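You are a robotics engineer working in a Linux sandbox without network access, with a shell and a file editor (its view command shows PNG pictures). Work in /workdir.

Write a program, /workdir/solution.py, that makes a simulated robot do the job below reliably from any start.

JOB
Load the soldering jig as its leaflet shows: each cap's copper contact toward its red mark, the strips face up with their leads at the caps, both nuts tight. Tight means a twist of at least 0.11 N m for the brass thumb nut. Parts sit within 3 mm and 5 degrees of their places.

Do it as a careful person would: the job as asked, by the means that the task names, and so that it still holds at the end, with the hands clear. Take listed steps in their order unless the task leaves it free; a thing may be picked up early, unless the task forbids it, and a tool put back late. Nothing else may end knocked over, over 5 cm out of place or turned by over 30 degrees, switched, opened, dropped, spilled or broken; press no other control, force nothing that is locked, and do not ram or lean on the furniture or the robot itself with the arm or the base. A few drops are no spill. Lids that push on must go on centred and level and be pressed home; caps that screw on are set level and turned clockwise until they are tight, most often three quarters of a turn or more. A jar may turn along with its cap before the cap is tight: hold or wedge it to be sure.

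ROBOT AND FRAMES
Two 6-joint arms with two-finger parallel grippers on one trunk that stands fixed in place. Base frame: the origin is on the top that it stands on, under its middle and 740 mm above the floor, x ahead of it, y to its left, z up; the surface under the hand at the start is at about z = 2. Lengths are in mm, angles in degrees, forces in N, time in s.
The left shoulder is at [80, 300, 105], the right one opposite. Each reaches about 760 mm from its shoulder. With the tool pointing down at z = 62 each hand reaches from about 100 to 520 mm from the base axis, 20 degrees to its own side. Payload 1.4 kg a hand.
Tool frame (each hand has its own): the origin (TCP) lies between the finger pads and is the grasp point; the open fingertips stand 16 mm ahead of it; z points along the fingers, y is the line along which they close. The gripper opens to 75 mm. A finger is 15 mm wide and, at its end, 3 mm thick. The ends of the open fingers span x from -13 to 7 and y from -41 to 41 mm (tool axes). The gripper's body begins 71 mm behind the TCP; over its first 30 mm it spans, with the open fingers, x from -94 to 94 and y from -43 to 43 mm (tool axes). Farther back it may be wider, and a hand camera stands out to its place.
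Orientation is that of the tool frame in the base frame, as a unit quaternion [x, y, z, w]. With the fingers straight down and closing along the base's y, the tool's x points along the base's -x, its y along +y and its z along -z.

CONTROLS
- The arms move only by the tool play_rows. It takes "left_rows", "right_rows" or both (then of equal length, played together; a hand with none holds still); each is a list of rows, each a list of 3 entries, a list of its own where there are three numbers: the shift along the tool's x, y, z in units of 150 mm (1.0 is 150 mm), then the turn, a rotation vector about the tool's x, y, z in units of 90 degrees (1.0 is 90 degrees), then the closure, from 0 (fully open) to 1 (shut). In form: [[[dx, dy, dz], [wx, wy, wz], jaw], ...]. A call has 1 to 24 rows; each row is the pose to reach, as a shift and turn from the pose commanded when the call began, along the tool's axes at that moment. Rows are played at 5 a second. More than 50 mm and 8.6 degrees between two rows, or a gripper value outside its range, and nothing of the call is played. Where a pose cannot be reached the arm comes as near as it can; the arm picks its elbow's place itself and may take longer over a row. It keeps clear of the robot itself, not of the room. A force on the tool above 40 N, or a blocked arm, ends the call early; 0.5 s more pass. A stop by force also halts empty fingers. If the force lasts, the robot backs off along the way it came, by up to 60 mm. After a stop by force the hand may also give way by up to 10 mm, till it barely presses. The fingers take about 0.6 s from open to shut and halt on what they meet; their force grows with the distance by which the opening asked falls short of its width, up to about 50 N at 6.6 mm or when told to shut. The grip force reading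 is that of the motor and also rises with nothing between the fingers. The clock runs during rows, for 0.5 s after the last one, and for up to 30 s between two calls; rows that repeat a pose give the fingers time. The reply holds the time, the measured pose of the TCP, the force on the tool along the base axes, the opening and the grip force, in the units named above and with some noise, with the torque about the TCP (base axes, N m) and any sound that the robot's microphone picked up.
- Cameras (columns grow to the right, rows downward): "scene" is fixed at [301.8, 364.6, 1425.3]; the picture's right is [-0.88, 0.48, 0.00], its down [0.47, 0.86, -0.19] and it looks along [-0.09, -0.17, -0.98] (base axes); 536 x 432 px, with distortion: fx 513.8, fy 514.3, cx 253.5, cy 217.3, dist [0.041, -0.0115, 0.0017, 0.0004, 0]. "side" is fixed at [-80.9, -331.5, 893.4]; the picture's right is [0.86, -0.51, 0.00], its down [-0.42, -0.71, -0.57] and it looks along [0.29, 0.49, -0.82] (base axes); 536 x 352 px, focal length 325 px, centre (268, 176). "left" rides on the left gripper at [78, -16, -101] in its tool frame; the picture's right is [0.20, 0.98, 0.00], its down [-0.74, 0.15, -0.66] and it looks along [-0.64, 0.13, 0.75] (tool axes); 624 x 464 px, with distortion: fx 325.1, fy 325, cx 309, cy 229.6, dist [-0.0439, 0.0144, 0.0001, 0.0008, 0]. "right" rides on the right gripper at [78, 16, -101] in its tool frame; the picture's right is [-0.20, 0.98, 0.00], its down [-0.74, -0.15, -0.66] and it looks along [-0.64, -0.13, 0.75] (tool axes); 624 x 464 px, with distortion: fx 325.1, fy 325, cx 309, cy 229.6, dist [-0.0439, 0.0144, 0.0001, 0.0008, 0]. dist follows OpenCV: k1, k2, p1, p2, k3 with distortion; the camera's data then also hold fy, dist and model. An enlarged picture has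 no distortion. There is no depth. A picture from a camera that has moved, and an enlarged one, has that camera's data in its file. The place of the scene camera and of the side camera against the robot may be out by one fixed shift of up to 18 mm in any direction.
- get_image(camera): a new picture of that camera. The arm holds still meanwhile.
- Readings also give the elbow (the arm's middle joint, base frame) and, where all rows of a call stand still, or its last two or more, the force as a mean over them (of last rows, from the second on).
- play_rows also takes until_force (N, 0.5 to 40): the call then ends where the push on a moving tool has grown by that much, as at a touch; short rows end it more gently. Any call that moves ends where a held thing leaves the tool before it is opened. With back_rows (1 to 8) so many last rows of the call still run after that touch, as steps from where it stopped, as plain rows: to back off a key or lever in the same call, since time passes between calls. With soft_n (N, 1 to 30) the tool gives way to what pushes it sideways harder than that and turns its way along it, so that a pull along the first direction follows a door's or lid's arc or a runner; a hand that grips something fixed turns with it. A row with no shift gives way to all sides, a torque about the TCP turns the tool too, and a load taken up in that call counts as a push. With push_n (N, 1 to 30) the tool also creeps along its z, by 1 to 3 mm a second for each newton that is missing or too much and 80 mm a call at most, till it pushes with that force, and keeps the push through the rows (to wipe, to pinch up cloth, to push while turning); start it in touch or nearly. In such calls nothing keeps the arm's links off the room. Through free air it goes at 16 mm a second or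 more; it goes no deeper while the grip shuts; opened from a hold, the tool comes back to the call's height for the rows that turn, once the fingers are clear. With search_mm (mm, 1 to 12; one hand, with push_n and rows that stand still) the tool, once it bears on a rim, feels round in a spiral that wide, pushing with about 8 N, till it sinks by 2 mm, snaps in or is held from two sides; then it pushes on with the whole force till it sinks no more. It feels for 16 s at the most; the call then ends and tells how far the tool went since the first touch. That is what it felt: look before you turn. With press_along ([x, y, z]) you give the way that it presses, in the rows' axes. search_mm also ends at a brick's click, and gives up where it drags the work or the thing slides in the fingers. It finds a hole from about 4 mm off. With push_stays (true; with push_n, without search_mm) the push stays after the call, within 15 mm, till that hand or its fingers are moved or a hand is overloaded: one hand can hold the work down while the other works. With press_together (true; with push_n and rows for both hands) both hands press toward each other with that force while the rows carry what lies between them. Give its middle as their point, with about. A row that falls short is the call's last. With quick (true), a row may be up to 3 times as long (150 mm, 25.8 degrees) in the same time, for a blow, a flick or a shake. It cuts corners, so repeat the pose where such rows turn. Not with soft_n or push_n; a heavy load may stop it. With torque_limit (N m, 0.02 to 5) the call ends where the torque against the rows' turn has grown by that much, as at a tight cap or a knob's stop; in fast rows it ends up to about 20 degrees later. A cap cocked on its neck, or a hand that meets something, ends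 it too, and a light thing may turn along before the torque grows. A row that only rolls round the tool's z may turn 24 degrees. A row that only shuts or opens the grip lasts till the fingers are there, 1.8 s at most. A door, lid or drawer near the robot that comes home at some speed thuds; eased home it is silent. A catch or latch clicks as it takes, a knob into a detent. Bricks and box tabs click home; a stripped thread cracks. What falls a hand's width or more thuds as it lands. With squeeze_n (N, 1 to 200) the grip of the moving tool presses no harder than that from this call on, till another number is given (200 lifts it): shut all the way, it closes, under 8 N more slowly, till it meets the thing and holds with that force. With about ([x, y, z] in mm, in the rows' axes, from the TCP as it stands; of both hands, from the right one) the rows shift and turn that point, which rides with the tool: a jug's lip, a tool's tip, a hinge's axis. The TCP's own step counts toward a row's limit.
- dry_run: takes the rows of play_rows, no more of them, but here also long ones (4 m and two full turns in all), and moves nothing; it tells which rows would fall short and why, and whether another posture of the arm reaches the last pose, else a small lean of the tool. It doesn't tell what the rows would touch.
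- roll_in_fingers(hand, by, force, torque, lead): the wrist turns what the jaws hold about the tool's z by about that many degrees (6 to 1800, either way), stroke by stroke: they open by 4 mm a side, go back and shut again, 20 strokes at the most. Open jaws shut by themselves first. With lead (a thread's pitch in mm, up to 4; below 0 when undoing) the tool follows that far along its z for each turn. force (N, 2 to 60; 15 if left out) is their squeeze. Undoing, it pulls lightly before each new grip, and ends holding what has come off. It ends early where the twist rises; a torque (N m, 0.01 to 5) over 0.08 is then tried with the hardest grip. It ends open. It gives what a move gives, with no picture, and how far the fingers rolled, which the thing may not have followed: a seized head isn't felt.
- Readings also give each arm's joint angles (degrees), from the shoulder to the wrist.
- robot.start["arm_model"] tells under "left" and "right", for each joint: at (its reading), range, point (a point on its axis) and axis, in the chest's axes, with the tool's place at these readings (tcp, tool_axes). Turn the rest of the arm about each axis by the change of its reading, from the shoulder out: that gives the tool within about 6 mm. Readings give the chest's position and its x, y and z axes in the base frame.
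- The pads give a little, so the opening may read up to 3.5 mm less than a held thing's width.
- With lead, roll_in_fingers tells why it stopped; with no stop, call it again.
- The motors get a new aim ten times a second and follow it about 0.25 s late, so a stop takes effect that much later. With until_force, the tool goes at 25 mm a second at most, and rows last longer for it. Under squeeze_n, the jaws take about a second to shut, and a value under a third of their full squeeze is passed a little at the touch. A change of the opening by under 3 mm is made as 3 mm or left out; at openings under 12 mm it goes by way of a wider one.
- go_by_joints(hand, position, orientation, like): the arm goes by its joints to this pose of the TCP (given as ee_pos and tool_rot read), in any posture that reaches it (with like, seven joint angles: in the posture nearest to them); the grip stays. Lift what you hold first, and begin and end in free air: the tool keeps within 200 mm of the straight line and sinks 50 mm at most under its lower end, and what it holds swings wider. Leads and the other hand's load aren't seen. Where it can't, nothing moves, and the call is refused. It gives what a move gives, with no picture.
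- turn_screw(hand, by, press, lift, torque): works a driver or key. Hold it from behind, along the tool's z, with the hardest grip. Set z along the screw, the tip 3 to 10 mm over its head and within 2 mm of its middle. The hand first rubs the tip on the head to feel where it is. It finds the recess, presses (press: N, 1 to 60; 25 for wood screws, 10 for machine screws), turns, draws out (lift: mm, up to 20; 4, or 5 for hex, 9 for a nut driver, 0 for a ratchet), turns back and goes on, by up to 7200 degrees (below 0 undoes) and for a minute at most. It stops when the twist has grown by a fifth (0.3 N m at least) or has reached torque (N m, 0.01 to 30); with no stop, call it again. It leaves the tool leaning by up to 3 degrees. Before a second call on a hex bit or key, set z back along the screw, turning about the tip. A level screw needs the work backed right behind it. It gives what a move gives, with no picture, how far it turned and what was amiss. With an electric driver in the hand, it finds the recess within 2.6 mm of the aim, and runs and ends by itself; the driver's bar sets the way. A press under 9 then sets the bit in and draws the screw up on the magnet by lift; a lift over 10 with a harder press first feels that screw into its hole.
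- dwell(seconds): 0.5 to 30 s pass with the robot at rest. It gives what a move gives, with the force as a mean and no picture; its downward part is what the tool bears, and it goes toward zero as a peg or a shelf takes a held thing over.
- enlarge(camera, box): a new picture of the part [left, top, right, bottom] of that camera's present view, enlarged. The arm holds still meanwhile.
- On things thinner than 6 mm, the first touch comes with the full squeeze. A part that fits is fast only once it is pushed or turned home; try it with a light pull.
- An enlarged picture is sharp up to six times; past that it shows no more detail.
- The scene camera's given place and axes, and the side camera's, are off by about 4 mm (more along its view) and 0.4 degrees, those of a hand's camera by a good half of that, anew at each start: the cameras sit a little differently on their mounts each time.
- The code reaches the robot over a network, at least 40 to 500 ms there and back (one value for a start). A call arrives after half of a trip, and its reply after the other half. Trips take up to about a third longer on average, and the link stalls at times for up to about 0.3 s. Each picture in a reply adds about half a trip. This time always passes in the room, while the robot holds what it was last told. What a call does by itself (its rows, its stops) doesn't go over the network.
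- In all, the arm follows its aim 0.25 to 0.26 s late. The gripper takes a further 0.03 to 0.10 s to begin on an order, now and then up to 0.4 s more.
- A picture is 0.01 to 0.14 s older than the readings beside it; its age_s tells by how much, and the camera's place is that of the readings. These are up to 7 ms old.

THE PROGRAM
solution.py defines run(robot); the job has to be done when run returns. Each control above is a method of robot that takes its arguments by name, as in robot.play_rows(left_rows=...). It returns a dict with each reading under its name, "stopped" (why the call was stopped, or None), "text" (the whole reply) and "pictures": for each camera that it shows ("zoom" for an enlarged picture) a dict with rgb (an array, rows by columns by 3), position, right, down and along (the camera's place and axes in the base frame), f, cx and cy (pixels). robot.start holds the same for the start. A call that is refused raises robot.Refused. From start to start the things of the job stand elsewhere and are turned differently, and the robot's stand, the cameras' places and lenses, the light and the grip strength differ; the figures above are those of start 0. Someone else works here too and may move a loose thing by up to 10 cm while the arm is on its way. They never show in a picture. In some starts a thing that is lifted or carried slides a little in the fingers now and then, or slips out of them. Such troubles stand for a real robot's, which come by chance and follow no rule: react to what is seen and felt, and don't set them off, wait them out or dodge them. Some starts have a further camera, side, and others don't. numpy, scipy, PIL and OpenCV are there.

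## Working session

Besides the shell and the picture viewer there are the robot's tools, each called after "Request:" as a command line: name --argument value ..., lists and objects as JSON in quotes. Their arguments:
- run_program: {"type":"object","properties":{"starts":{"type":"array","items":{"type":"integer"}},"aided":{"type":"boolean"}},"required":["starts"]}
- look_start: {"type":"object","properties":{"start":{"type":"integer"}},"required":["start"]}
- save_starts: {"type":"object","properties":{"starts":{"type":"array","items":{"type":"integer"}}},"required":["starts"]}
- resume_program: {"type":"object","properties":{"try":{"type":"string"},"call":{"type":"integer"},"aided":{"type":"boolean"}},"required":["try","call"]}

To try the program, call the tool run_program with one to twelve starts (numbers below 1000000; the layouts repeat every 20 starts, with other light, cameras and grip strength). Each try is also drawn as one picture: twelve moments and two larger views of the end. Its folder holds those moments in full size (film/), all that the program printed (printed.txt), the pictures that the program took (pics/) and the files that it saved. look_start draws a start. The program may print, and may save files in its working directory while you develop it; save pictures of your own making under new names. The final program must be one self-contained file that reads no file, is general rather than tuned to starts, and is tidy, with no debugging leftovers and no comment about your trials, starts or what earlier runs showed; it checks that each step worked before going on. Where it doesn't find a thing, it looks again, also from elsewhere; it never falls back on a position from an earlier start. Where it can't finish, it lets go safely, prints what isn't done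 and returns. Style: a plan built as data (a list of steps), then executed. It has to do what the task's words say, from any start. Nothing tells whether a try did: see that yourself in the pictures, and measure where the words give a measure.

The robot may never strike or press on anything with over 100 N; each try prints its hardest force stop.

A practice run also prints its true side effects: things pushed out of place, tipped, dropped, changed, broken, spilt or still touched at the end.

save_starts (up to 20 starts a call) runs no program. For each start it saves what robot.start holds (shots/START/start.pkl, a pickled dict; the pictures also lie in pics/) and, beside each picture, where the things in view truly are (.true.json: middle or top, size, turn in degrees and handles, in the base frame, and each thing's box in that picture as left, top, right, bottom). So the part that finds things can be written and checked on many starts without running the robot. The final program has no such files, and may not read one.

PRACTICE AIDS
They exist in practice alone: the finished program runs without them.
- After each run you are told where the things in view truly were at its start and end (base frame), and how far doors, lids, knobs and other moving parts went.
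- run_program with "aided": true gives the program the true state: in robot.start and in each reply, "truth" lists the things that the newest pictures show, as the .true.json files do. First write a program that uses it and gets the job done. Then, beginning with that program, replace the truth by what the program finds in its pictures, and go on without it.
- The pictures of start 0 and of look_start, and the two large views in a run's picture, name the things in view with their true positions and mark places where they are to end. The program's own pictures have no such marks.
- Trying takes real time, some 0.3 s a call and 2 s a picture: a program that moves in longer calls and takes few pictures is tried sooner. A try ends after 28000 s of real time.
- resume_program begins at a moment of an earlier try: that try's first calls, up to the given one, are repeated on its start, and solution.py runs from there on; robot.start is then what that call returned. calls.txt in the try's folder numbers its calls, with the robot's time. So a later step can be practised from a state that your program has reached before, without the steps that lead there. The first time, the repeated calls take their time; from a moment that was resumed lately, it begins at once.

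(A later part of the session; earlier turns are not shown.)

```bash
cd /workdir && cat src/6_plan.py src/8_run.py
```

```text
# ---------------------------------------------------------------------------- planning

DETOUR_COST = 6     # of putting a part down for a new grip
SCREW_OPENING = 44


class Room:
    """Solids to keep clear of."""

    def __init__(self, bodies):
        self.table = np.array([(*apply(T, (*s.centre, 0))[:2], math.radians(yaw_of(T)), *s.half, s.radius,
                                *np.add(s.z, T[2, 3])) for solids, T in bodies for s in solids])

    def gap(self, cloud):
        """The least distance from balls (x, y, z, radius) to any solid or to the table."""
        x, y, yaw, half_x, half_y, radius, low, high = self.table[self.table[:, 7] > cloud[:, 2].min() - 30].T
        dx, dy, z = cloud[:, :1] - x, cloud[:, 1:2] - y, cloud[:, 2:3]
        along = abs(dx * np.cos(yaw) + dy * np.sin(yaw)) - half_x
        across = abs(dy * np.cos(yaw) - dx * np.sin(yaw)) - half_y
        side = np.hypot(along.clip(0), across.clip(0)) + np.maximum(along, across).clip(max=0) - radius
        level = np.maximum(low - z, z - high)
        distance = np.hypot(side.clip(0), level.clip(0)) + np.maximum(side, level).clip(max=0)
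        return (np.minimum(distance.min(1), cloud[:, 2] - MAT_TOP) - cloud[:, 3]).min()


def skin(sections, spacing, radius):
    """Balls over the sides of a body that is given by the corners of its cross-sections."""
    balls = []
    for near, far in zip(sections, sections[1:]):
        step = spacing(near[0, 2])
        for corners in np.linspace(near, far, int(abs(far[0, 2] - near[0, 2]) / step) + 2):
            for i, j in ((0, 1), (1, 3), (3, 2), (2, 0)):
                count = int(norm(corners[i] - corners[j]) / step) + 1
                balls += [(*p, radius(p[2])) for p in np.linspace(corners[i], corners[j], count, False)]
    return balls


@functools.cache
def hand_cloud(opening):
    """The hand as balls; the farther from the fingertips, the more room they ask for."""
    camera = [(78, y, -117, 32) for y in (-16, 16)] + [(40, 0, -140, 25)]
    return np.array(camera + [
        ball for sections in (*gripper_corners(opening), section_corners(WRIST))
        for ball in skin(sections, lambda z: 6 + min(-z, 80) / 4, lambda z: np.interp(-z, (15, 85), (0, 7)))])


@functools.cache
def part_cloud(kind):
    corners = kind.corners(10 if kind is STRIPS else 0).reshape(4, 2, 3).transpose(1, 0, 2)
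    return np.array(skin(corners, lambda z: 14, lambda z: 0))


def arm_cloud(arm, joints, opening, load=None):
    """The hand, the forearm and a load (kind, pose in the hand) as balls in the world."""
    def placed(T, cloud):
        return np.c_[apply(T, cloud[:, :3]), cloud[:, 3]]

    hand, frames = arm.calibration.hand(joints), link_frames(arm.side, joints)
    elbow, wrist, roll = (frames[i][:3, 3] for i in (2, 3, 4))
    links = np.vstack([np.linspace(elbow, wrist, 6)[2:], [roll]])
    clouds = [placed(hand, hand_cloud(opening)), np.c_[links, np.full(len(links), 55)]]
    if load:
        clouds.append(placed(hand @ load[1], part_cloud(load[0])))
    return np.vstack(clouds)


def strain(arm, hand, opening, room, above=24):
    """A cost that grows as the hand nears the arm's limits or other things, there and above."""
    joints = [arm.calibration.joints(raised(hand, height)) for height in (0, above)]
    margin = min(map(joint_margin, joints))
    if margin < 2:
        return np.inf
    gap = min(room.gap(arm_cloud(arm, q, opening)) for q in joints)
    return np.inf if gap < .2 else max(0, 12 - margin) / 4 + max(0, 3 - gap)


def tipped(kind, goal, lead, angle, back=0, above=0):
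    """A part at its seat with the edge toward `lead` lowest, just clear of the floor."""
    rise = footprint(kind.solids)[1] / 2 * math.sin(math.radians(angle)) + .3
    turned = pose(goal[:3, 3] - back * lead + (rise + above) * UP, angle * np.cross(UP, lead))
    return turned @ flat(yaw=yaw_of(goal))


def best_tip(arm, kind, goal, grip, room):
    """The cost, lead and angle of the easiest way to tip a part toward one of the fingers."""
    across = unit((goal @ grip.hand)[:3, 1] * (1, 1, 0))
    return min(((strain(arm, tipped(kind, goal, lead, kind.tip * share, 1.8) @ grip.hand, grip.width, room, 8)
                 + 6 * (1 - share), lead, kind.tip * share)
                for lead in (across, -across) for share in (.3, .6, 1)), key=lambda way: way[0])


@dataclass
class Move:
    """One carry of a part."""
    cost: float
    part: Part = None
    arm: Arm = None
    grip: Grip = None
    origin: np.ndarray = None
    goal: np.ndarray = None
    seat: int = None            # none if the part is only put down for a new grip
    hold: np.ndarray = None     # the part's pose in the hand, while it is held

    def hand_at(self, T):
        return T @ inv(self.hold)

    def check_grip(self):
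        if abs(self.arm.width - self.grip.width + 1) > 3:
            raise Trouble(f"the fingers do not hold the {self.part.kind.name}")


def best_move(bench, arms, kind, failures, in_the_way=()):
    """The cheapest carry of a part to its seat, or the first of two by way of a resting spot.

    A part that is in the way goes onto the mat, and one that lies the wrong way up is rolled
    over. A part that lies on the seat goes before others; a way that has failed costs more.
    """
    seat = None if kind.becomes else min(bench.free_seats(kind), default=0)
    goal = bench.jig @ kind.seats[seat or 0]
    first = in_the_way or [part for part in bench.loose(kind) if kind.overlap(part.pose, goal)]
    seat_room, spot_room = bench.room(*first), bench.room()
    spots = [bench.jig @ T for T in kind.spots if not in_the_way or T[2, 3] == MAT_TOP]
    ways = [(arm, grip) for arm in arms for grip in kind.grips]

    def blame(arm, hand):
        changes = (inv(T @ f.grip.hand) @ hand for f in failures if f.arm is arm
                   for T in ([f.origin, f.goal] if f.seat is None else [f.origin]))
        return sum(2 + 4 * math.exp(-norm(turn_of(T)) / 25) for T in changes if norm(T[:3, 3]) < 20)

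    def easiest(arm, grip, places, room, above=24, roll=np.eye(4)):
        turned = (T @ flat(yaw=turn) @ roll for T in places for turn in kind.alike)
        return min(((strain(arm, T @ grip.hand, grip.opening, room, above) + blame(arm, T @ grip.hand), T)
                    for T in turned), key=lambda pair: pair[0], default=(np.inf, goal))

    @functools.cache
    def free(i, without=None):
        return bench.support(kind, spots[i], without, 4) < spots[i][2, 3] + .5

    @functools.cache
    def seating(arm, grip):
        if not grip.seats:
            return np.inf, goal
        if kind.becomes:
            return easiest(arm, grip, [T for i, T in enumerate(spots) if free(i)], spot_room, roll=kind.roll)
        cost, place = easiest(arm, grip, [goal], seat_room, max(24, kind.entry + 5))
        if kind.tip and cost < np.inf:
            cost += best_tip(arm, kind, goal, grip, seat_room)[0]
        return cost, place

    @functools.cache
    def onward(i):
        return min((grip.cost + seating(arm, grip)[0] + easiest(arm, grip, [spots[i]], spot_room)[0]
                    for arm, grip in ways if seating(arm, grip)[0] < np.inf), default=np.inf)

    takes, best = [], Move(np.inf)
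    for part in first or bench.loose(kind):
        room = bench.room(part)
        for arm, grip in ways:
            if grip.cost < best.cost:
                cost, origin = easiest(arm, grip, [part.pose], room)
                cost += grip.cost
                takes.append(Move(cost, part, arm, grip, origin))
                if not in_the_way and cost < best.cost and cost + seating(arm, grip)[0] < best.cost:
                    extra, place = seating(arm, grip)
                    best = Move(cost + extra, part, arm, grip, origin, place, seat)
    for take in sorted(takes, key=lambda move: move.cost):
        for i, spot in enumerate(spots):
            if (take.cost + DETOUR_COST < best.cost and norm((spot - take.origin)[:2, 3]) > 10
                    and free(i, take.part)):
                cost, place = easiest(take.arm, take.grip, [spot], spot_room)
                cost += take.cost + DETOUR_COST
                if cost < best.cost and cost + onward(i) < best.cost:
                    best = replace(take, cost=cost + onward(i), goal=place)
    if best.part is None:
        raise Trouble(f"no {kind.name} can be brought to its place")
    return best


def best_turn(bench, arms, cap, seen):
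    """The arm and grip that most easily turn a cap from how it is seen to how it belongs."""
    def cost(arm, grip):
        return grip.cost + sum(strain(arm, T @ grip.hand, grip.opening, room) for T in (seen, cap.pose))

    room = bench.room(cap)
    arm, grip = min(itertools.product(arms, CAP_TURNING_GRIPS), key=lambda way: cost(*way))
    if cost(arm, grip) == np.inf:
        raise Trouble("neither hand can turn the cap back")
    return arm, grip


def screw_pose(nut, yaw):
    return hand_pose(nut.pose[:3, 3] + 4.5 * UP, yaw)


def best_stroke(bench, arms, nut):
    """The arm that turns a nut most easily, and the clockwise run of yaws that it goes through."""
    room, yaws = bench.room(nut), -7. * np.arange(74)
    costs = [[strain(arm, screw_pose(nut, yaw), SCREW_OPENING, room) for yaw in yaws] for arm in arms]
    for count in (22, 14, 7):
        runs = np.lib.stride_tricks.sliding_window_view(costs, count, axis=1).sum(2)
        if runs.min() < np.inf:
            arm, first = np.unravel_index(runs.argmin(), runs.shape)
            return arms[arm], yaws[first:first + count]
    raise Trouble("neither hand can turn the nut")


def hand_at_rest(side, azimuth, radius, height, yaw=0):
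    return hand_pose(apply(flat(*shoulder(side)[:2], 0, azimuth), (radius, 0, height)), azimuth + yaw)


def crossings(side, start, goal, heights):
    """Poses to pass between two places: directly, drawn in, or by way of one near the shoulder."""
    def ends(height):
        return [raised(T, max(0, height - T[2, 3])) for T in (start, goal)]

    def drawn_in(T, radius):
        outward = T[:2, 3] - shoulder(side)[:2]
        return flat(*unit(outward) * min(0, radius - norm(outward))) @ T

    yield from map(ends, heights)
    for radius, (first, last) in itertools.product((330, 240), map(ends, heights)):
        yield [first, drawn_in(first, radius), drawn_in(last, radius), last]
    for height, azimuth, radius, yaw in itertools.product(
            heights[-2:], range(-60, 61, 20), (200, 300), range(-90, 91, 45)):
        first, last = ends(height)
        yield [first, hand_at_rest(side, azimuth, radius, height, yaw), last]


def route_to(arm, goal, room, opening, load=None, heights=(45, 65, 85, 110, 140)):
    """Joint readings that lead up, across and down to a pose, as low and direct as is clear."""
    def within_limits(T):
        return np.clip(arm.calibration.joints(arm.within_reach(T)), JOINT_LOW + 1, JOINT_HIGH - 1)

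    def gaps(route, load):
        return (room.gap(arm_cloud(arm, joints, opening, load)) for a, b in zip(route, route[1:])
                for joints in np.linspace(a, b, int(abs(b - a).max() / 4) + 2))

    best = least = min(1, room.gap(arm_cloud(arm, arm.joints, opening)) - 1)
    choice, end = None, within_limits(goal)
    for poses in crossings(arm.side, arm.hand, goal, heights):
        route = [within_limits(T) for T in poses]
        if all(gap > best for gap in gaps(route, load)) and min(gaps([route[-1], end], None)) > least:
            best, choice = min(gaps(route, load)), [*route, end]
        if best > 14:
            break
    note("    route", float(best), len(choice or ()), level=2)  #DBG
    if choice is None:
        raise NoWay(f"the {arm.side} arm has no clear way")
    return choice


# ------------------------------------------------------------------------------- steps

TRIES = 40      # carries at the most in one step


def get_ready(worker):
    """Find the jig, the leaflet and the parts, and calibrate both arms."""
    for arm in worker.arms:
        worker.swing_out(arm, ASIDE)
        arm.find_fingertips()
        worker.park(arm)
    worker.bench.find_jig()
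    worker.bench.find_leaflet()
    worker.take_stock()
    for arm in worker.arms[::-1]:
        worker.calibrate(arm)


def carry(worker, kind, failures, in_the_way):
    """Make the next move with a part of this kind; whether it went as planned."""
    move = None
    try:
        move = best_move(worker.bench, worker.arms, kind, failures, in_the_way)
        note("move", kind.name, move.seat, move.arm.side, move.cost, apply(inv(worker.bench.jig), move.origin[:3, 3]), "to", apply(inv(worker.bench.jig), move.goal[:3, 3]), move.grip.width, move.grip.hand[2, :2])  #DBG
        worker.fetch(move)
        if move.seat is not None:
            worker.seat(move)
        else:
            worker.set_down(move, move.goal)
            if tilt_of(move.goal) > 45:
                move.part.kind, move.part.pose = kind.becomes, move.goal @ inv(kind.roll)
        return True
    except (Trouble, worker.robot.Refused) as trouble:
        print(f"Trying again: {trouble}")
        note("TROUBLE", kind.name, trouble, level=0)  #DBG
        if move:
            failures.append(move)
            worker.back_out(move)
        return False


def load(worker, *kinds):
    """Fill every seat of these kinds, each of which lies on those before it."""
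    bench, failures, planned = worker.bench, [], False
    for _ in range(TRIES):
        if not planned:
            worker.take_stock(kinds)
        kind = next((kind for kind in kinds if bench.free_seats(kind)), None)
        if kind is None:
            return
        covering = bench.on_jig(kinds[kinds.index(kind) + 1:])[-1:]
        if not covering and not bench.loose(kind):
            worker.search(kind)
        odd = covering or [part for part in bench.loose(kind) if part.kind.becomes]
        done = carry(worker, odd[0].kind if odd else kind, failures, covering)
        planned = done and not odd and bench.loose(kind)
        checkpoint(worker, kind.name)  #DBG
    raise Trouble("too many tries failed")


def straighten_caps(worker):
    """Turn back any cap that the leads of its strip have dragged round."""
    for cap in worker.bench.seated(CAPS):
        for tries_left in (3, 2, 1, 0):
            worker.park_all()
            yaw = yaw_of(inv(cap.pose) @ worker.bench.sight_seated(cap).pose)
            if abs(yaw) < CAP_PLAY:
                break
            if not tries_left:
                raise Trouble("a cap stays turned")
            note("TROUBLE cap turned", yaw, level=0)  #DBG
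            try:
                worker.turn_back(cap, yaw)
            except (Trouble, worker.robot.Refused) as trouble:
                print(f"Trying again: {trouble}")
                worker.withdraw()


def run_near(worker, arm, nut, yaws):
    """Turn the nut to just above the bar, which would tip if one end were pressed alone."""
    for _ in range(int(3500 / np.ptp(yaws))):
        remaining = (nut.pose[2, 3] - BAR_TOP - .4) * 360 / THREAD_LEAD
        if remaining < 15:
            return
        worker.stroke(arm, nut, yaws[yaws[0] - yaws < remaining], 20, SNUG)
    raise Trouble("a nut does not turn freely")


def run_down(worker, arm, nut, yaws):
    """Turn the nut until it bears on the bar."""
    for _ in range(int(3500 / np.ptp(yaws))):
        if worker.stroke(arm, nut, yaws, 20, SNUG) < np.inf and nut.pose[2, 3] < BAR_TOP + 1.5:
            return
    raise Trouble("a nut does not come down on the bar")


def tighten(worker, arm, nut, yaws):
    """Turn slowly with the hardest grip, until a new stroke meets the full twist at once."""
    for attempt in range(16):
        if worker.stroke(arm, nut, yaws[0] - .8 * np.arange(22), 200, TIGHT) < 4:
            return
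        if attempt % 4 == 3:
            run_down(worker, arm, nut, yaws)
    raise Trouble("a nut does not get tight")


def screw(worker, seat, *stages):
    """Take hold of a nut on its stud and go through the stages, anew if the hand is disturbed."""
    nut = next(part for part in worker.bench.seated(NUTS) if part.seat == seat)
    for tries_left in (2, 1, 0):
        try:
            arm, yaws = best_stroke(worker.bench, worker.arms, nut)
            worker.reach_into_jig(arm, screw_pose(nut, yaws[0]), SCREW_OPENING)
            for stage in stages:
                stage(worker, arm, nut, yaws)
            return arm.lift(22)
        except (Trouble, worker.robot.Refused) as trouble:
            note("TROUBLE nut", trouble, level=0)  #DBG
            if not tries_left:
                raise
            print(f"Trying again: {trouble}")
            worker.withdraw()


def check_all(worker):
    worker.park_all()
    worker.bench.inspect(KINDS)
    for kind in KINDS:
        if worker.bench.free_seats(kind):
            raise Trouble(f"a {kind.name} is not seen in its place")


PLAN = [
    ("find the parts and calibrate", get_ready),
    ("set the caps in their pockets", load, CAPS),
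    ("lay the keeper plate on its pins", load, CAPS, PLATES),
    ("lay the strips in their slots", load, STRIPS),
    ("see that the caps still face their marks", straighten_caps),
    ("lay the pressure bar on its studs", load, STRIPS, BARS),
    ("put the nuts on the studs", load, STRIPS, BARS, NUTS),
    ("run the left nut down close to the bar", screw, 0, run_near),
    ("run the right nut down onto the bar", screw, 1, run_down),
    ("run the left nut down and tighten it", screw, 0, run_down, tighten),
    ("tighten the right nut", screw, 1, tighten),
    ("try the left nut again", screw, 0, tighten),
    ("draw the hands back and check the loaded jig", check_all),
]


def run(robot):
    worker = Worker(robot)
    for done, (name, step, *arguments) in enumerate(PLAN):
        try:
            step(worker, *arguments)
        except (Trouble, robot.Refused) as trouble:
            print(f"Stopped: {trouble}. Not done:", "; ".join(entry[0] for entry in PLAN[done:]))
            with contextlib.suppress(Trouble, robot.Refused):
                worker.withdraw()
            return
        print("Done:", name)
```

```bash
cd /workdir && cat src/7_skills.py
```

```text
# ------------------------------------------------------------------------------ skills

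HAND_SPREAD = np.repeat((3, .6), 3)         # of a calibrated hand about its expected pose
LYING_SPREAD = (10, 10, 1.5, .5, .5, 10)    # of a part that lies on something
HELD_SPREAD = (4, .4, 2, 1, 4, 1)           # of a part in the fingers, in the hand's axes
SWAY = np.array([.5, 1, 1, 0, -1, -1, -.5, 0])
NUDGES = ((0, 0), (0, 0), (.9, 0), (-.9, 0), (0, .9), (0, -.9))     # for each try at a seat
ASIDE, BEHIND = (105, 200), (140, 330)      # behind the bench an arm hides nothing from above
SNUG, TIGHT = .1, .2                        # N m on a nut; the job asks for 0.11


class Worker:
    """The two arms at the bench. One works at a time while the other is parked."""

    def __init__(self, robot):
        self.robot, self.bench = robot, Bench(robot)
        self.arms = [Arm(robot, side) for side in SIDES]
        self.parked = set()

    # ---- getting about

    def swing_out(self, arm, *places):
        """Draw the arm in and swing it out to its own side, through places (azimuth, radius)."""
        arm.set_out()
        drawn_in = hand_at_rest(arm.side, np.clip(arm.joints[0], -45, 45), 200, 130)
        route = [] if abs(arm.joints[0]) > 90 else [arm.calibration.joints(drawn_in)]
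        if route and self.bench.leaflet is not None:
            route = route_to(arm, drawn_in, self.bench.room(), round(arm.width))
        rests = [hand_at_rest(arm.side, azimuth * SIDES[arm.side], radius, 130) for azimuth, radius in places]
        arm.follow(route + [arm.calibration.joints(T) for T in rests], rest=1)

    def park(self, arm):
        if arm not in self.parked:
            self.swing_out(arm, ASIDE, BEHIND)
            arm.forget_aim()
            self.parked.add(arm)

    def park_all(self):
        for arm in self.arms:
            self.park(arm)

    def travel(self, arm, hand, move=None, **options):
        """Go to a pose by a clear route; with a move, its part is in the fingers."""
        for other in self.arms:
            if other is not arm:
                self.park(other)
        if arm in self.parked:
            self.parked.remove(arm)
            self.swing_out(arm, ASIDE)
        arm.set_out()
        room, load = self.bench.room(move and move.part), move and (move.part.kind, move.hold)
        arm.follow(route_to(arm, hand, room, round(arm.width), load, **options))

    def withdraw(self):
        """Let go, lift and park whichever hand is at work."""
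        for arm in self.arms:
            if arm not in self.parked:
                arm.set_opening(min(arm.width + 10, FULL_OPENING))
                arm.lift(30)
                self.park(arm)

    # ---- looking about

    def safe_views(self, arm, xs, ys, marks):
        """Hand poses high over the mat, with their joints and the marks that each one shows."""
        room, picture = self.bench.room(), arm.look()
        for x, y, yaw, pitch in itertools.product(xs, ys, range(-150, 181, 30), (-15, 15)):
            hand = self.bench.jig @ hand_pose((x, y, 115), yaw, pitch)
            joints, picture.pose = arm.calibration.joints(hand), hand @ arm.mount
            if joint_margin(joints) > 5 and room.gap(arm_cloud(arm, joints, FULL_OPENING)) > 30:
                yield hand, joints, picture.shows(marks) & (norm(marks - picture.eye, axis=1) < 380)

    def sight_jig(self, arm, picture, calibrated=True):
        """Correct the hand's pose, and with it the picture's, by where the jig shows."""
        hand, jig, (solids, others) = arm.hand, self.bench.jig, self.bench.landmarks()
        find = functools.partial(locate, [picture], solids, others=others, pivot=hand)
        fit = find(jig, HAND_SPREAD, reaches=NEAR) if calibrated else Fit(jig)
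        if not fit.good(.58, 140):
            if calibrated:
                fit = find(jig, 2 * HAND_SPREAD, search=12, reaches=FAR)
            else:
                widely = dict(spread=6 * HAND_SPREAD, search=30, turns=(-6, -2, 2, 6), reaches=FAR)
                fit = max((find(jig @ flat(y=y), **widely) for y in range(-45, 46, 15)), key=Fit.score)
                fit = best_lane([picture], solids, fit, 6 * HAND_SPREAD, others, hand)
            if not fit.good(.65, 300):
                note("    jig NOT seen", (jig @ inv(fit.pose) @ hand - hand)[:3, 3], turn_of(jig @ inv(fit.pose)), fit.share, fit.matched)  #DBG
                return
        note("    jig seen", (jig @ inv(fit.pose) @ hand - hand)[:3, 3], turn_of(jig @ inv(fit.pose)), fit.share, fit.matched)  #DBG
        arm.calibration.learn(arm.joints, jig @ inv(fit.pose) @ hand)
        picture.pose = arm.hand @ arm.mount

    def calibrate(self, arm):
        """Sight the jig in postures that differ as much as they can."""
        marks = apply(self.bench.jig, [(x, y, 20) for x in (-20, 45, 175) for y in range(-130, 131, 26)])
        views = [(hand, joints * (2, 1, 1, 1, 1, .6)) for hand, joints, shown
                 in self.safe_views(arm, (-60, 20, 100), range(-260, 261, 65), marks) if shown.mean() > .45]
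        note("    views", len(views))  #DBG
        sightings, used = arm.calibration.sightings, []
        while views and len(used) < 12 and len(sightings) < 5:
            middle = np.mean([posture for _, posture in views], 0)
            novelty = [min((norm(posture - other) for other in used), default=-norm(posture - middle))
                       for _, posture in views]
            hand, posture = views.pop(int(np.argmax(novelty)))
            used.append(posture)
            with contextlib.suppress(NoWay):
                self.travel(arm, hand, heights=(115, 140))
                self.sight_jig(arm, arm.look(), calibrated=False)
        if len(sightings) < 4:
            raise Trouble(f"the {arm.side} camera could not make out the jig")

    def take_stock(self, kinds=()):
        """Check the seats of these kinds, and look afresh for all parts that are not in theirs."""
        self.park_all()
        self.bench.inspect(kinds)
        self.bench.survey([kind for kind in KINDS if self.bench.free_seats(kind)])

    def search(self, kind):
        """Look for missing parts with the hands' cameras, first where the scene camera is blind."""
        bench = self.bench
        marks = apply(bench.jig, grid(*(range(*ends, 30) for ends in bench.AREA), [10]))
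        eye = bench.overview.eye
        blind = first_hits([(LEAFLET, bench.leaflet)], eye, marks - eye)[1] < 1
        worth = np.where(blind | ~bench.overview.shows(marks), 5., 1)
        views = [(arm, hand, shown) for arm in self.arms for hand, _, shown
                 in self.safe_views(arm, range(-60, 341, 80), range(-450, 451, 100), marks)]
        for _ in range(12):
            arm, hand, shown = max(views, key=lambda view: worth @ view[2])
            worth[shown] /= 20
            with contextlib.suppress(NoWay):
                arm.set_opening(FULL_OPENING)
                self.travel(arm, hand, heights=(115, 140))
                picture = arm.look()
                bench.spot(kind, [picture], functools.partial(arm.look_closer, picture))
            if bench.loose(kind) or not bench.missing(kind):
                return
        raise Trouble(f"a {kind.name} was not found")

    # ---- taking

    def views(self, arm, picture, part):
        """The pictures from the hand that measure a part best."""
        if part.kind in (PLATES, BARS):
            return [picture]
        middle = apply(arm.hand, (15, 0, 0)) if part.kind is STRIPS else part.pose[:3, 3]
        close = arm.look_closer(picture, middle + [(x, y, 0) for x in span(42) for y in span(42)])
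        return [picture, close] if part.kind is STRIPS else [close]

    def look_at(self, arm, part, roughly):
        """Measure a lying part with the hand's camera.

        The bar's ends, and a nut on its rim, are made out only by the scene camera.
        """
        if part.kind is NUTS_ON_RIM:
            return
        kind, picture, others = part.kind, arm.look(), self.bench.bodies(part)
        if roughly:
            fit = measure([picture], part, LYING_SPREAD, others, 20, (-6, 0, 6))
        else:
            fit = measure(self.views(arm, picture, part), part, LYING_SPREAD, others, 4)
        if kind is PLATES and roughly:
            fit = best_lane([picture], PLATE, fit, LYING_SPREAD, others)
        change = inv(part.pose) @ fit.pose
        note("    looked", kind.name, change[:3, 3], turn_of(change), fit.share, fit.matched)  #DBG
        if kind is BARS:
            fit.pose = fit.pose @ flat(y=-change[1, 3])
        if not fit.good() or (abs(change[0, 3]) > 6 if kind is BARS else norm(change[:2, 3]) > 25):
            raise Trouble(f"the {kind.name} is not where it was")
        part.pose = flat(*fit.pose[:3, 3], yaw_of(part.pose if kind in (NUTS, UPTURNED_NUTS) else fit.pose))

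    def fetch(self, move):
        """Take a part and lift it."""
        arm, grip, part, kind = move.arm, move.grip, move.part, move.part.kind
        part.pose, room = move.origin, self.bench.room(part)

        def over(height):
            return arm.within_reach(raised(part.pose @ grip.hand, kind.height - grip.hand[2, 3] + height))

        near = arm.calibration.joints(over(12))
        arm.set_opening(max([grip.opening] + [opening for opening in (40, 55, FULL_OPENING)
                                              if room.gap(arm_cloud(arm, near, opening)) > 5]))
        self.travel(arm, over(25))
        self.look_at(arm, part, roughly=True)
        change = inv(move.origin) @ part.pose
        if norm(change[:2, 3]) > 6 or abs(yaw_of(change)) > 10:
            if strain(arm, part.pose @ grip.hand, grip.opening, room) == np.inf:
                raise Trouble(f"the {kind.name} lies otherwise than it did")
            self.travel(arm, over(25))
        arm.line(over(12))
        self.look_at(arm, part, roughly=False)
        grasp = part.pose @ grip.hand
        arm.set_opening(grip.opening)
        arm.settle(over(6), 1.5)
        arm.line(grasp, step=4)
        note("    at grasp", (inv(grasp) @ arm.hand)[:3, 3], turn_of(inv(grasp) @ arm.hand), arm.force)  #DBG
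        short = (arm.hand - grasp)[2, 3]
        if short > 2 and arm.force[2] < 4:
            arm.line(raised(grasp, 1 - short))
        if (arm.hand - grasp)[2, 3] > 3:
            raise Trouble(f"the fingers met something beside the {kind.name}")
        arm.set_opening(0, kind.squeeze)
        note("    gripped", arm.width, arm.reply[f"{arm.side}_finger_force"], (inv(grasp) @ arm.hand)[:3, 3], turn_of(inv(grasp) @ arm.hand))  #DBG
        move.check_grip()
        move.hold = inv(arm.hand) @ part.pose
        move.hold[1, 3] = inv(grip.hand)[1, 3]
        engaged = any(kind.overlap(part.pose, self.bench.jig @ T) for T in kind.seats)
        part.seat = None
        arm.lift(15 + kind.entry * engaged, 5)
        move.check_grip()

    # ---- placing

    def look_held(self, move):
        """Measure the hand against the jig, and the part in the hand."""
        arm, part, others = move.arm, move.part, self.bench.bodies(move.part)
        move.check_grip()
        picture = arm.look()
        part.pose = arm.hand @ move.hold
        self.sight_jig(arm, picture)
        hand = arm.hand
        part.pose = hand @ move.hold
        pictures = self.views(arm, picture, part)
        if part.kind is BARS:
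            above = self.bench.scene(apply(part.pose, BARS.corners(15)))
            holes = locate([above], BAR_HOLES, part.pose, (3, 8, .3, .1, .1, .5), others, 14)
            note("    holes", (inv(part.pose) @ holes.pose)[:3, 3], holes.matched, holes.share)  #DBG
            if holes.matched >= 8:
                part.pose = part.pose @ flat(y=(inv(part.pose) @ holes.pose)[1, 3])
            above.cover(arm_cloud(arm, arm.joints, round(arm.width)))
            pictures.append(above)
        fit = measure(pictures, part, HELD_SPREAD, others, 0 if part.kind is BARS else 4, pivot=hand)
        note("    held", (inv(hand) @ fit.pose @ inv(move.hold))[:3, 3], turn_of(inv(hand) @ fit.pose @ inv(move.hold)), fit.share, fit.matched)  #DBG
        if not fit.good(.35):
            raise Trouble(f"the {part.kind.name} is not in the fingers as it was taken")
        part.pose, move.hold = fit.pose, inv(hand) @ fit.pose

    def line_up(self, move, place):
        """Bring the held part to a pose in free air, by sight."""
        move.arm.line(move.hand_at(raised(place, 1.5)))
        self.look_held(move)
        move.arm.settle(move.hand_at(place), 1.2, move.part.kind.reach / 2)

    def feel_rim(self, move, place):
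        """Touch the part down at a known height, which settles how far it is from the camera."""
        arm, kind = move.arm, move.part.kind
        self.line_up(move, raised(place, 3))
        hand = arm.touch_down(13)
        if hand is None:
            raise Trouble("the jig was not felt where it was seen")
        seen, eye = hand @ move.hold, (hand @ arm.mount)[:3, 3]
        nearest = np.clip(apply(inv(seen), eye)[0], *span(np.ptp(footprint(kind.solids)) / 2))
        ray = apply(seen, (nearest, 0, 0)) - eye
        felt = pose(ray * (place - seen)[2, 3] / ray[2]) @ seen
        note("    rim", (seen - place)[:3, 3], turn_of(inv(place) @ seen), arm.force)  #DBG
        move.hold = inv(hand) @ (levelled(felt) if kind is STRIPS else felt)

    def enter_recess(self, move, goal):
        """Set the part in tipped, slide its low edge to the wall and lay it level."""
        arm, kind = move.arm, move.part.kind
        _, lead, angle = best_tip(arm, kind, move.goal, move.grip, self.bench.room(move.part))
        along, tilt = np.cross(UP, lead), functools.partial(tipped, kind, goal, lead)
        self.feel_rim(move, pose(kind.entry * UP - 3.5 * lead) @ goal)
        arm.settle(move.hand_at(tilt(angle, 1.8, 4)), 1.2, kind.reach / 2)
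        steps = [(tilt(angle, 1.8, above), 0 * UP) for above in (2.7, 1.3, 0)]
        if kind is STRIPS:
            # Toward the caps first: the other way, a lead could drop behind a cap and drag it round.
            steps += [(tilt(angle, 1.8), -push * goal[:3, 0] - 2 * UP) for push in 3.5 * SWAY]
        steps += [(tilt(angle), push * lead - 1.5 * UP) for push in (0, 1, 2, 3, 3)]
        steps += [(tilt(angle * t), 3 * lead - 2 * UP) for t in np.linspace(1, 0, 7)]
        steps += [(goal, push * way - 2.5 * UP) for way in (along, lead) for push in 2 * SWAY]
        arm.press([(move.hand_at(T), force) for T, force in steps + [(goal, -4 * UP)]], rest=3)
        off = inv(goal) @ arm.unloaded_hand @ move.hold
        note("    entered", lead, angle, off[:3, 3], turn_of(off), arm.force, dev_truth(kind, goal))  #DBG
        return off[2, 3] < .1

    def enter_pins(self, move, goal):
        """Lower the part over its pins or studs, swaying it if it lands on top of them."""
        arm, kind = move.arm, move.part.kind
        self.line_up(move, raised(goal, kind.entry + 3))
        hand = arm.touch_down(10, 1.5)
        if hand is not None:
            note("    blocked", (inv(goal) @ hand @ move.hold)[:3, 3], arm.force, dev_truth(kind, goal))  #DBG
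            arm.press([(hand, push * way - 2.5 * UP) for way in np.eye(3)[:2] for push in 2 * SWAY])
            if arm.touch_down(5, 1.5) is not None:
                return False
        self.look_held(move)
        off = inv(goal) @ move.part.pose
        note("    engaged", off[:3, 3], turn_of(off), arm.force, dev_truth(kind, goal))  #DBG
        if off[2, 3] > kind.entry - 3.5 or tilt_of(off) > 1.3 + 40 / kind.reach:
            return False
        arm.line(raised(arm.hand, min(0, 3 - off[2, 3])), step=3)
        hand = arm.touch_down(9)
        note("    landed", None if hand is None else (inv(goal) @ hand @ move.hold)[:3, 3], arm.force, dev_truth(kind, goal))  #DBG
        height = -np.inf if hand is None else (hand @ move.hold - goal)[2, 3]
        if kind is NUTS and height < -5:
            move.part.kind = UPTURNED_NUTS
            raise Trouble("the nut finds no thread, so it is upside down")
        return height < 3

    def seat(self, move):
        arm, kind = move.arm, move.part.kind
        self.travel(arm, move.hand_at(raised(move.goal, kind.entry + 14)), move)
        enter = self.enter_recess if kind.tip else self.enter_pins
        for nudge in NUDGES:
            if enter(move, flat(*nudge) @ move.goal):
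                move.part.seat = move.seat
                return self.let_go(move, move.goal)
            arm.lift((move.goal - arm.hand @ move.hold)[2, 3] + kind.entry + 6, 3)
        raise Trouble(f"the {kind.name} did not go into its place")

    def set_down(self, move, place):
        self.travel(move.arm, move.hand_at(raised(place, 16)), move)
        move.check_grip()
        move.arm.settle(move.hand_at(raised(place, 7)), 2)
        move.arm.touch_down(14, 1.5, 2 if tilt_of(place) > 45 else 5)     # a push would roll it back
        self.let_go(move, place)

    def let_go(self, move, place):
        move.part.pose, move.hold = place, None
        move.arm.set_opening(move.grip.opening)
        move.arm.lift(move.part.kind.height - move.grip.hand[2, 3] + 12)

    def back_out(self, move):
        """After a mishap: put back what is still held, and take the hand away."""
        if move.hold is not None and move.arm.width > move.grip.width - 4:
            try:
                move.arm.lift(15 + move.part.kind.entry)
                self.set_down(move, move.origin)
            except Trouble:
                if move.hold is not None and move.arm.width > move.grip.width - 4:
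                    move.arm.touch_down(90, 3)
        self.withdraw()

    # ---- turning

    def reach_into_jig(self, arm, hand, opening):
        """Put open fingers around a part that is in its seat."""
        arm.set_opening(opening)
        self.travel(arm, raised(hand, 22))
        self.sight_jig(arm, arm.look())
        arm.settle(raised(hand, 12), 1.5)
        arm.line(hand, step=4)

    def turn_back(self, cap, yaw):
        """Turn a cap in its pocket from this yaw to its proper one."""
        seen = cap.pose @ flat(yaw=yaw)
        arm, grip = best_turn(self.bench, self.arms, cap, seen)
        self.reach_into_jig(arm, seen @ grip.hand, grip.opening)
        arm.set_opening(0, 12)
        Move(0, cap, arm, grip).check_grip()
        arm.line(cap.pose @ grip.hand)
        arm.set_opening(grip.opening)
        arm.lift(22)

    def stroke(self, arm, nut, yaws, squeeze, twist):
        """Turn the nut through the yaws and go back open.

        Gives the angle at which the nut withstood the twist, or infinity if it never did.
        """
        def route(yaws):
            return [arm.calibration.joints(screw_pose(nut, yaw)) for yaw in yaws]

        arm.set_opening(0, squeeze)
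        if abs(arm.width - NUTS.grips[0].width + 1) > 3:
            raise Trouble("the fingers missed the nut")
        start, withstood = yaw_of(arm.hand), False
        before = arm.torque[2]  #DBG
        try:
            arm.follow(route(yaws[1:]), rest=1, torque_limit=twist)
        except Stopped:
            withstood = "torque" in (arm.reply["stopped"] or "")
            if not withstood:
                raise
        turned = (start - yaw_of(arm.hand) + 90) % 360 - 90
        note("    stroke", twist, turned, withstood, (arm.hand - screw_pose(nut, 0))[:3, 3], arm.width, arm.force, before, arm.torque[2], nut.pose[2, 3], dev_truth(NUTS, nut.pose))  #DBG
        nut.pose[2, 3] = max(BAR_TOP, nut.pose[2, 3] - THREAD_LEAD * turned / 360)
        arm.set_opening(SCREW_OPENING)
        arm.restore_aim()
        arm.follow(route(np.linspace(yaws[0] - turned, yaws[0], int(abs(turned) / 7) + 2)))
        return turned if withstood else np.inf
```

```bash
cd /workdir && cat build.py dev/hooks.py dev/full.py dev/drops.py dev/st.py dev/sub.py; cat /tmp/w/t1.py
```

```text
"""build.py [experiment.py] [state_NNN.pkl] -> dev build;  build.py final -> tidy build"""
import glob,sys,re,base64,zlib
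src=''.join(open(f).read() for f in sorted(glob.glob('/workdir/src/[0-9]_*.py')))
if sys.argv[1:]==['final']:
    src=''.join(l for l in src.splitlines(True) if not l.rstrip().endswith('#DBG')).rstrip()+'\n'
else:
    src+='\n'+open('/workdir/dev/hooks.py').read()+'\n'+''.join(open(f).read() for f in sys.argv[1:] if f.endswith('.py'))
    for f in sys.argv[1:]:
        if f.endswith('.pkl'):
            src+='\nSTATE.append((%d, %r))\n'%(int(re.findall(r'\d+',f)[-1]),base64.b64encode(zlib.compress(open(f,'rb').read())))
compile(src,'solution.py','exec'); open('/workdir/solution.py','w').write(src); print(len(src.splitlines()),'lines')
np.set_printoptions(precision=2, suppress=True, linewidth=170)
import pickle, time, os
DEV = dict(level=1, n=0, fits=True, robot=None, t0=time.time(), out='.')
def note(*a, level=1):
    if level <= DEV['level']:
        r = DEV['robot']
        a = [('[%d %4.0f]' % (r.n, time.time() - DEV['t0']) if r else ''), *[round(float(x), 2) if isinstance(x, float) else x for x in a]]
        if r:
            with open('notes.txt', 'a') as f: print(*a, file=f)
        if not r or level == 0: print(*a, flush=True)
def overlay(picture, edges_of, fit, s=1.5):
    gain = min(2., 110 / picture.rgb.mean())
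    im = cv2.resize(np.clip(picture.rgb * gain, 0, 255).astype(np.uint8), None, fx=s, fy=s, interpolation=cv2.INTER_CUBIC)
    e = edges_of(picture, fit.pose)
    if len(e.uv):
        o, f = match_edges(picture, e, 2)
        for uv, ok in zip(e.uv, f & (abs(o) < 1.2)):
            cv2.circle(im, tuple(((uv + .5) * s - .5).round().astype(int)), 1, (0, 255, 0) if ok else (255, 0, 255), -1)
    return im
def name_of(solids): return 'JIG' if solids[0] is JIG[0] else next((k for k, v in globals().items() if v is solids and k.isupper()), 'X')
def dev_fit(pictures, edges_of, fit, solids, args):
    DEV['last'] = (pictures, edges_of, fit)
    if DEV['fits']:
        DEV['n'] += 1
        ps = [dict({k: v for k, v in p.__dict__.items() if k not in ('rgb', 'log', 'hidden')}, rgb=cv2.imencode('.jpg', p.rgb, [1, 97])[1], hidden=cv2.imencode('.png', p.hidden)[1]) for p in pictures]
        args = dict(args, others=[(name_of(o), T) for o, T in args['others']], extra=[s.__dict__ for s in solids[len(JIG):]] if solids[0] is JIG[0] else [])
        pickle.dump((ps, args, fit.pose, fit.share), open('fit_%03d_%03d_%s.pkl' % (DEV['robot'].n, DEV['n'], name_of(solids)), 'wb'))
class Rec:
    """Counts calls and keeps the replies."""
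    def __init__(s, robot, keep=True):
        s.r, s.start, s.Refused, s.n, s.keep = robot, robot.start, robot.Refused, 0, keep
        s.log = [('start', {}, robot.start)]; DEV['robot'] = s
    def __getattr__(s, name):
        def f(**k):
            r = getattr(s.r, name)(**k); s.n += 1
            s.log.append((name, k, r if s.keep else {a: b for a, b in r.items() if a != 'pictures'}))
            return r
        return f
    def save(s): pickle.dump(s.log, open('log.pkl', 'wb')); pickle.dump(TRACE, open('trace.pkl', 'wb'))
import io, base64, zlib, traceback
def _named():
    d = {}
    for i, k in enumerate((*KINDS, NUTS_ON_RIM, UPTURNED_NUTS)):
        d['kind', i] = k
        for j, g in enumerate(k.grips): d['grip', i, j] = g
    for c in (Worker, Bench, Arm, Calibration, Part, Picture, Move): d['class', c.__name__] = c
    return d
def dump_state(w):
    ids = {id(v): k for k, v in _named().items()}; ids[id(w.robot)] = ('robot',)
    class P(pickle.Pickler):
        def persistent_id(s, o): return ids.get(id(o))
    keep = [a.reply for a in w.arms]; ov = w.bench.overview
    for a in w.arms: a.reply = {k: v for k, v in a.reply.items() if k != 'pictures'}
    w.bench.overview = None
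    small = None if ov is None else {k: v for k, v in ov.__dict__.items() if k not in ('rgb', 'log', 'hidden')}
    f = io.BytesIO(); P(f).dump((w, small)); w.bench.overview = ov
    for a, r in zip(w.arms, keep): a.reply = r
    return f.getvalue()
def load_state(data, robot):
    named = _named(); named['robot',] = robot
    class U(pickle.Unpickler):
        def persistent_load(s, k): return named[k]
    w, small = U(io.BytesIO(data)).load()
    for a in w.arms:
        if not hasattr(a, 'target'): a.target = a.joints; a.bias = np.zeros(6)
        a.idle = 0.
    if small: w.bench.overview = Picture.__new__(Picture); w.bench.overview.__dict__.update(small, hidden=np.zeros(small["size"][::-1], np.uint8))
    return w
def checkpoint(w, tag=''):
    n = w.robot.n
    open('state_%03d.pkl' % n, 'wb').write(dump_state(w)); note('== checkpoint', n, tag)
STATE = []
def resumed(R):
    if not STATE: return None
    ws = [(n, load_state(zlib.decompress(base64.b64decode(b)), R)) for n, b in STATE]
    now = R.dwell(seconds=.5)['time']
    n, w = min(ws, key=lambda nw: abs(max(a.reply['time'] for a in nw[1].arms) - now + 2)); R.n = n + 1
    return w
def truth(word, near=None):
    """Things of the newest reply that has a truth."""
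    for l in DEV['robot'].log[::-1]:
        if 'truth' in l[2]:
            t = l[2]['truth']; t = t['things'] if isinstance(t, dict) else t
            t = [x for x in t if word in x['name']]
            if near is not None: t = sorted(t, key=lambda x: norm(np.array(x['centre'][:2]) - near[:2]))[:1]
            return [(x['centre'], x['yaw'], x['tilt'], x['foot_top_z']) for x in t]

TRACE = []
def dev_trace(a, options):
    TRACE.append(dict(n=DEV['robot'].n, side=a.side, aim=joints_for(a.side, a.aim), q=a.joints, bias=a.bias.copy(), trail=a.trail.copy(), opt=options,
                      F=np.array(a.reply[a.side + '_contact_force']), M=np.array(a.reply[a.side + '_wrist_torque'])))
def extras(r): return {k: v for k, v in r.items() if v is not None and not k.startswith(('left_', 'right_', 'chest')) and k not in ('text', 'pictures', 'truth', 'time')}

def dev_truth(kind, T):
    if 'aided' not in DEV: return ''
    return truth(kind.family.name.split()[-1], T[:3, 3] - DEV['aided'])
def run(robot):
    R = Rec(robot, False); DEV['level'] = 2
    try:
        w = resumed(R) or Worker(R)
        for i, (name, step, *arguments) in enumerate(PLAN):
            if i < getattr(w, 'step', int(w.bench.jig is not None)): continue
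            w.step = i; note('#', name)
            if 'truth' in robot.start and i: DEV['aided'] = w.bench.jig[:3, 3] - (50 * round((w.bench.jig[0, 3] - 205.5) / 50) + 205.5, min((-10, 90, 140, 190), key=lambda y: abs(y - w.bench.jig[1, 3])), 0)
            step(w, *arguments)
            w.step = i + 1; checkpoint(w, name)
        note('ALL DONE', level=0)
    except Exception: note(traceback.format_exc(), level=0)
    finally: R.save()
def pack(p): return dict({k: v for k, v in p.__dict__.items() if k not in ('rgb', 'log', 'hidden')}, rgb=cv2.imencode('.jpg', p.rgb, [1, 97])[1], hidden=cv2.imencode('.png', p.hidden)[1])
def tiles_of(b):
    (x0, x1), (y0, y1) = b.AREA
    xs, ys = np.linspace(x0, x1, 3), np.linspace(y0, y1, 5)
    return [b.scene(apply(b.jig, [(x, y, 10) for x in xs[i:i + 2] for y in ys[j:j + 2]])) for i in range(2) for j in range(4)]
def things(r):
    t = r['truth']; return t['things'] if isinstance(t, dict) else t
def drop_one(w, kind, where, k, rng):
    b = w.bench
    move = best_move(b, w.arms, kind, [])
    w.fetch(move); arm = move.arm
    x, y, z, yaw = where
    T = b.jig @ flat(x, y, z, yaw) if yaw is not None else flat(*apply(b.jig, (x, y, z)), yaw_of(move.goal))
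    try: w.travel(arm, move.hand_at(T), move)
    except NoWay: note('no way'); w.back_out(move); return
    arm.set_opening(move.grip.width + 14); arm.lift(20); b.parts.remove(move.part)
    w.park_all()
    tiles = tiles_of(b); b.scene(); tr = things(DEV['robot'].log[-1][2])
    word = kind.name.split()[-1]
    cand = [t for t in tr if word in t['name'] and all(norm(np.array(t['centre'][:2]) + DEV['aided'][:2] - c[:2]) > 7 for c in [p.pose[:3, 3] for p in b.parts if p.kind is kind] + DEV['gone'].get(word, []))]
    note('dropped', kind.name, np.array(where[:3]), [(t['centre'], t['yaw'], t['tilt']) for t in cand], level=0)
    for t in cand[:1]:
        c = np.array(t['centre']) + DEV['aided']; DEV['gone'].setdefault(word, []).append(c)
        r = kind.reach + 20
        close = b.scene(c + grid(span(r), span(r), [0]))
        pickle.dump(dict(kind=kind.name, truth=t, all=tr, off=DEV['aided'], state=dump_state(w), tiles=[pack(p) for p in tiles], before=[pack(p) for p in DEV['before']], close=pack(close)), open('drop_%d.pkl' % k, 'wb'))
        b.parts.append(Part(replace(kind, name='junk', solids=[replace(kind.solids[0], z=(0, t['foot_top_z'][1]))]) if False else kind, flat(*c[:2], t['foot_top_z'][1] - kind.height, t['yaw'] + (90 if kind in (PLATES, BARS) else 0)), 99))
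    DEV['before'] = tiles
def run(robot):
    R = Rec(robot, False); DEV['level'] = 2; DEV['fits'] = False; DEV['gone'] = {}
    rng = np.random.default_rng(int(1e3 * abs(robot.start['left_ee_pos'][2] + robot.start['right_ee_pos'][0])))
    try:
        w = Worker(R); get_ready(w); b = w.bench
        DEV['aided'] = b.jig[:3, 3] - (50 * round((b.jig[0, 3] - 205.5) / 50) + 205.5, min((-10, 90, 140, 190), key=lambda y: abs(y - b.jig[1, 3])), 0)
        w.park_all(); DEV['before'] = tiles_of(b); u = rng.uniform
        plate = b.loose(PLATES)[0]; handle = apply(inv(b.jig) @ plate.pose, (-29, 0, 0))
        plan = [(CAPS, (u(-55, -38), u(-120, -20), u(45, 65), None)), (CAPS, (u(70, 170), u(160, 175), u(45, 65), None)),
                (CAPS, (54 + u(-14, 14), -135 + u(-14, 14), 66, None)), (CAPS, (u(10, 28), u(-60, 60), u(45, 65), None)),
                (CAPS, (u(64, 80), u(-60, 100), u(45, 65), None)),
                (NUTS, (u(-45, -38), u(20, 120), u(45, 70), None)), (NUTS, (u(155, 190), u(-100, 0), u(45, 80), None)),
                (BARS, (u(90, 190), u(-60, 20), 70, None)), (PLATES, (u(-75, -35), u(0, 90), u(45, 70), None))]
        for k, (kind, where) in enumerate(plan):
            try: drop_one(w, kind, where, k, rng)
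            except Trouble as t: note('TROUBLE', t, level=0); w.withdraw()
    except Exception: note(traceback.format_exc(), level=0)
    finally: R.save()
exec(open('dev/load.py').read())
def state(run,n=None):
    d=f'/workdir/runs/{run}'
    class R: pass
    r=R(); r.start=pickle.load(open(d+'/log.pkl','rb'))[0][2]
    f=sorted(glob.glob(d+'/state_*.pkl'))[-1] if n is None else d+'/state_%03d.pkl'%n
    return load_state(open(f,'rb').read(),r)
def logof(run): return pickle.load(open(f'/workdir/runs/{run}'+'/log.pkl','rb'))
class F:
    """A saved fit."""
    def __init__(s,f):
        ps,s.args,s.pose,s.share=pickle.load(open(f,'rb')); s.f=f; s.name=f[:-4].split('/')[-1].split('_',3)[-1]; ex=s.args.pop('extra',[]); s.solids=globals()[s.name]+[Solid(**d) for d in ex] if ex else globals()[s.name]; s.pics=[]; s.n=int(f.split('/')[-1].split('_')[1])
        s.args['others']=[(globals()[n],T) for n,T in s.args['others']]
        for d in ps:
            p=Picture.__new__(Picture); p.__dict__.update(d); p.rgb=cv2.imdecode(d['rgb'],1); p.hidden=cv2.imdecode(d['hidden'],0)
            p.log=np.log(cv2.GaussianBlur(p.rgb.astype(np.float32),(0,0),.6)+12); s.pics.append(p)
    def refit(s,solids=None,pics=None,**k): return locate(pics or s.pics,solids or s.solids,**dict(s.args,**k))
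    def show(s,T=None,solids=None,sc=1.5): return [overlay(p,lambda p,T:visible_edges(p,solids or s.solids,T,s.args['others']),Fit(s.pose if T is None else T),sc) for p in s.pics]
def fits(run,kind='',lo=0,hi=1e9): return [F(f) for f in sorted(glob.glob(f'/workdir/runs/{run}/fit_*{kind}.pkl'),key=lambda f:int(f.split('/')[-1].split('_')[2])) if lo<=int(f.split('/')[-1].split('_')[1])<=hi]
def unpack(d):
    p=Picture.__new__(Picture); p.__dict__.update(d); p.rgb=cv2.imdecode(d['rgb'],1); p.hidden=cv2.imdecode(d['hidden'],0)
    p.log=np.log(cv2.GaussianBlur(p.rgb.astype(np.float32),(0,0),.6)+12); return p
def saved_pic(f):
    d=json.load(open(f[:-3]+'json')); d['rgb']=cv2.imread(f)[...,::-1].copy(); return Picture(d)
def sub(f,*pairs):
    s=open('/workdir/src/'+f).read()
    for a,b in zip(pairs[::2],pairs[1::2]):
        assert a in s,a
        s=s.replace(a,b)
    open('/workdir/src/'+f,'w').write(s)

def cut(f,a,b,new):
    s=open('/workdir/src/'+f).read(); i=s.index(a); j=s.index(b,i) if b else len(s)
    open('/workdir/src/'+f,'w').write(s[:i]+new+s[j:])
exec(open('dev/st.py').read())
class R: pass
def load_drop(f):
    d=pickle.load(open(f,"rb")); r=R(); w=load_state(d["state"],r); b=w.bench; d["off"][1]=b.jig[1,3]-min((-10,90,140,190),key=lambda y:abs(y-b.jig[1,3])); return d,b
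def tilt_truth(T,kind,t,off):
    c=apply(T,(*kind.solids[0].centre,kind.height/2))-off
    return (c-t['centre']).round(1), round(tilt_of(T)), t['tilt']
if __name__=='__main__':
  ims=[]
  for f in sorted(glob.glob('runs/037*/drop_*.pkl')):
    d,b=load_drop(f); kind=next(k for k in KINDS if k.name==d['kind']); t=d['truth']; p=unpack(d['close'])
    c=np.array(t['centre'])+d['off']
    b.parts=[q for q in b.parts if not (q.kind is kind and norm(q.pose[:2,3]-c[:2])<10)]
    T=flat(*c[:2],0,t['yaw']+(90 if kind in(PLATES,BARS) else 0))@flat(*-np.array(kind.solids[0].centre))
    t0=time.time(); S=b.settled(kind,T)
    print(f[14:16]+'_'+f[-5],kind.name,*tilt_truth(S,kind,t,d['off']),round(time.time()-t0,2))
```

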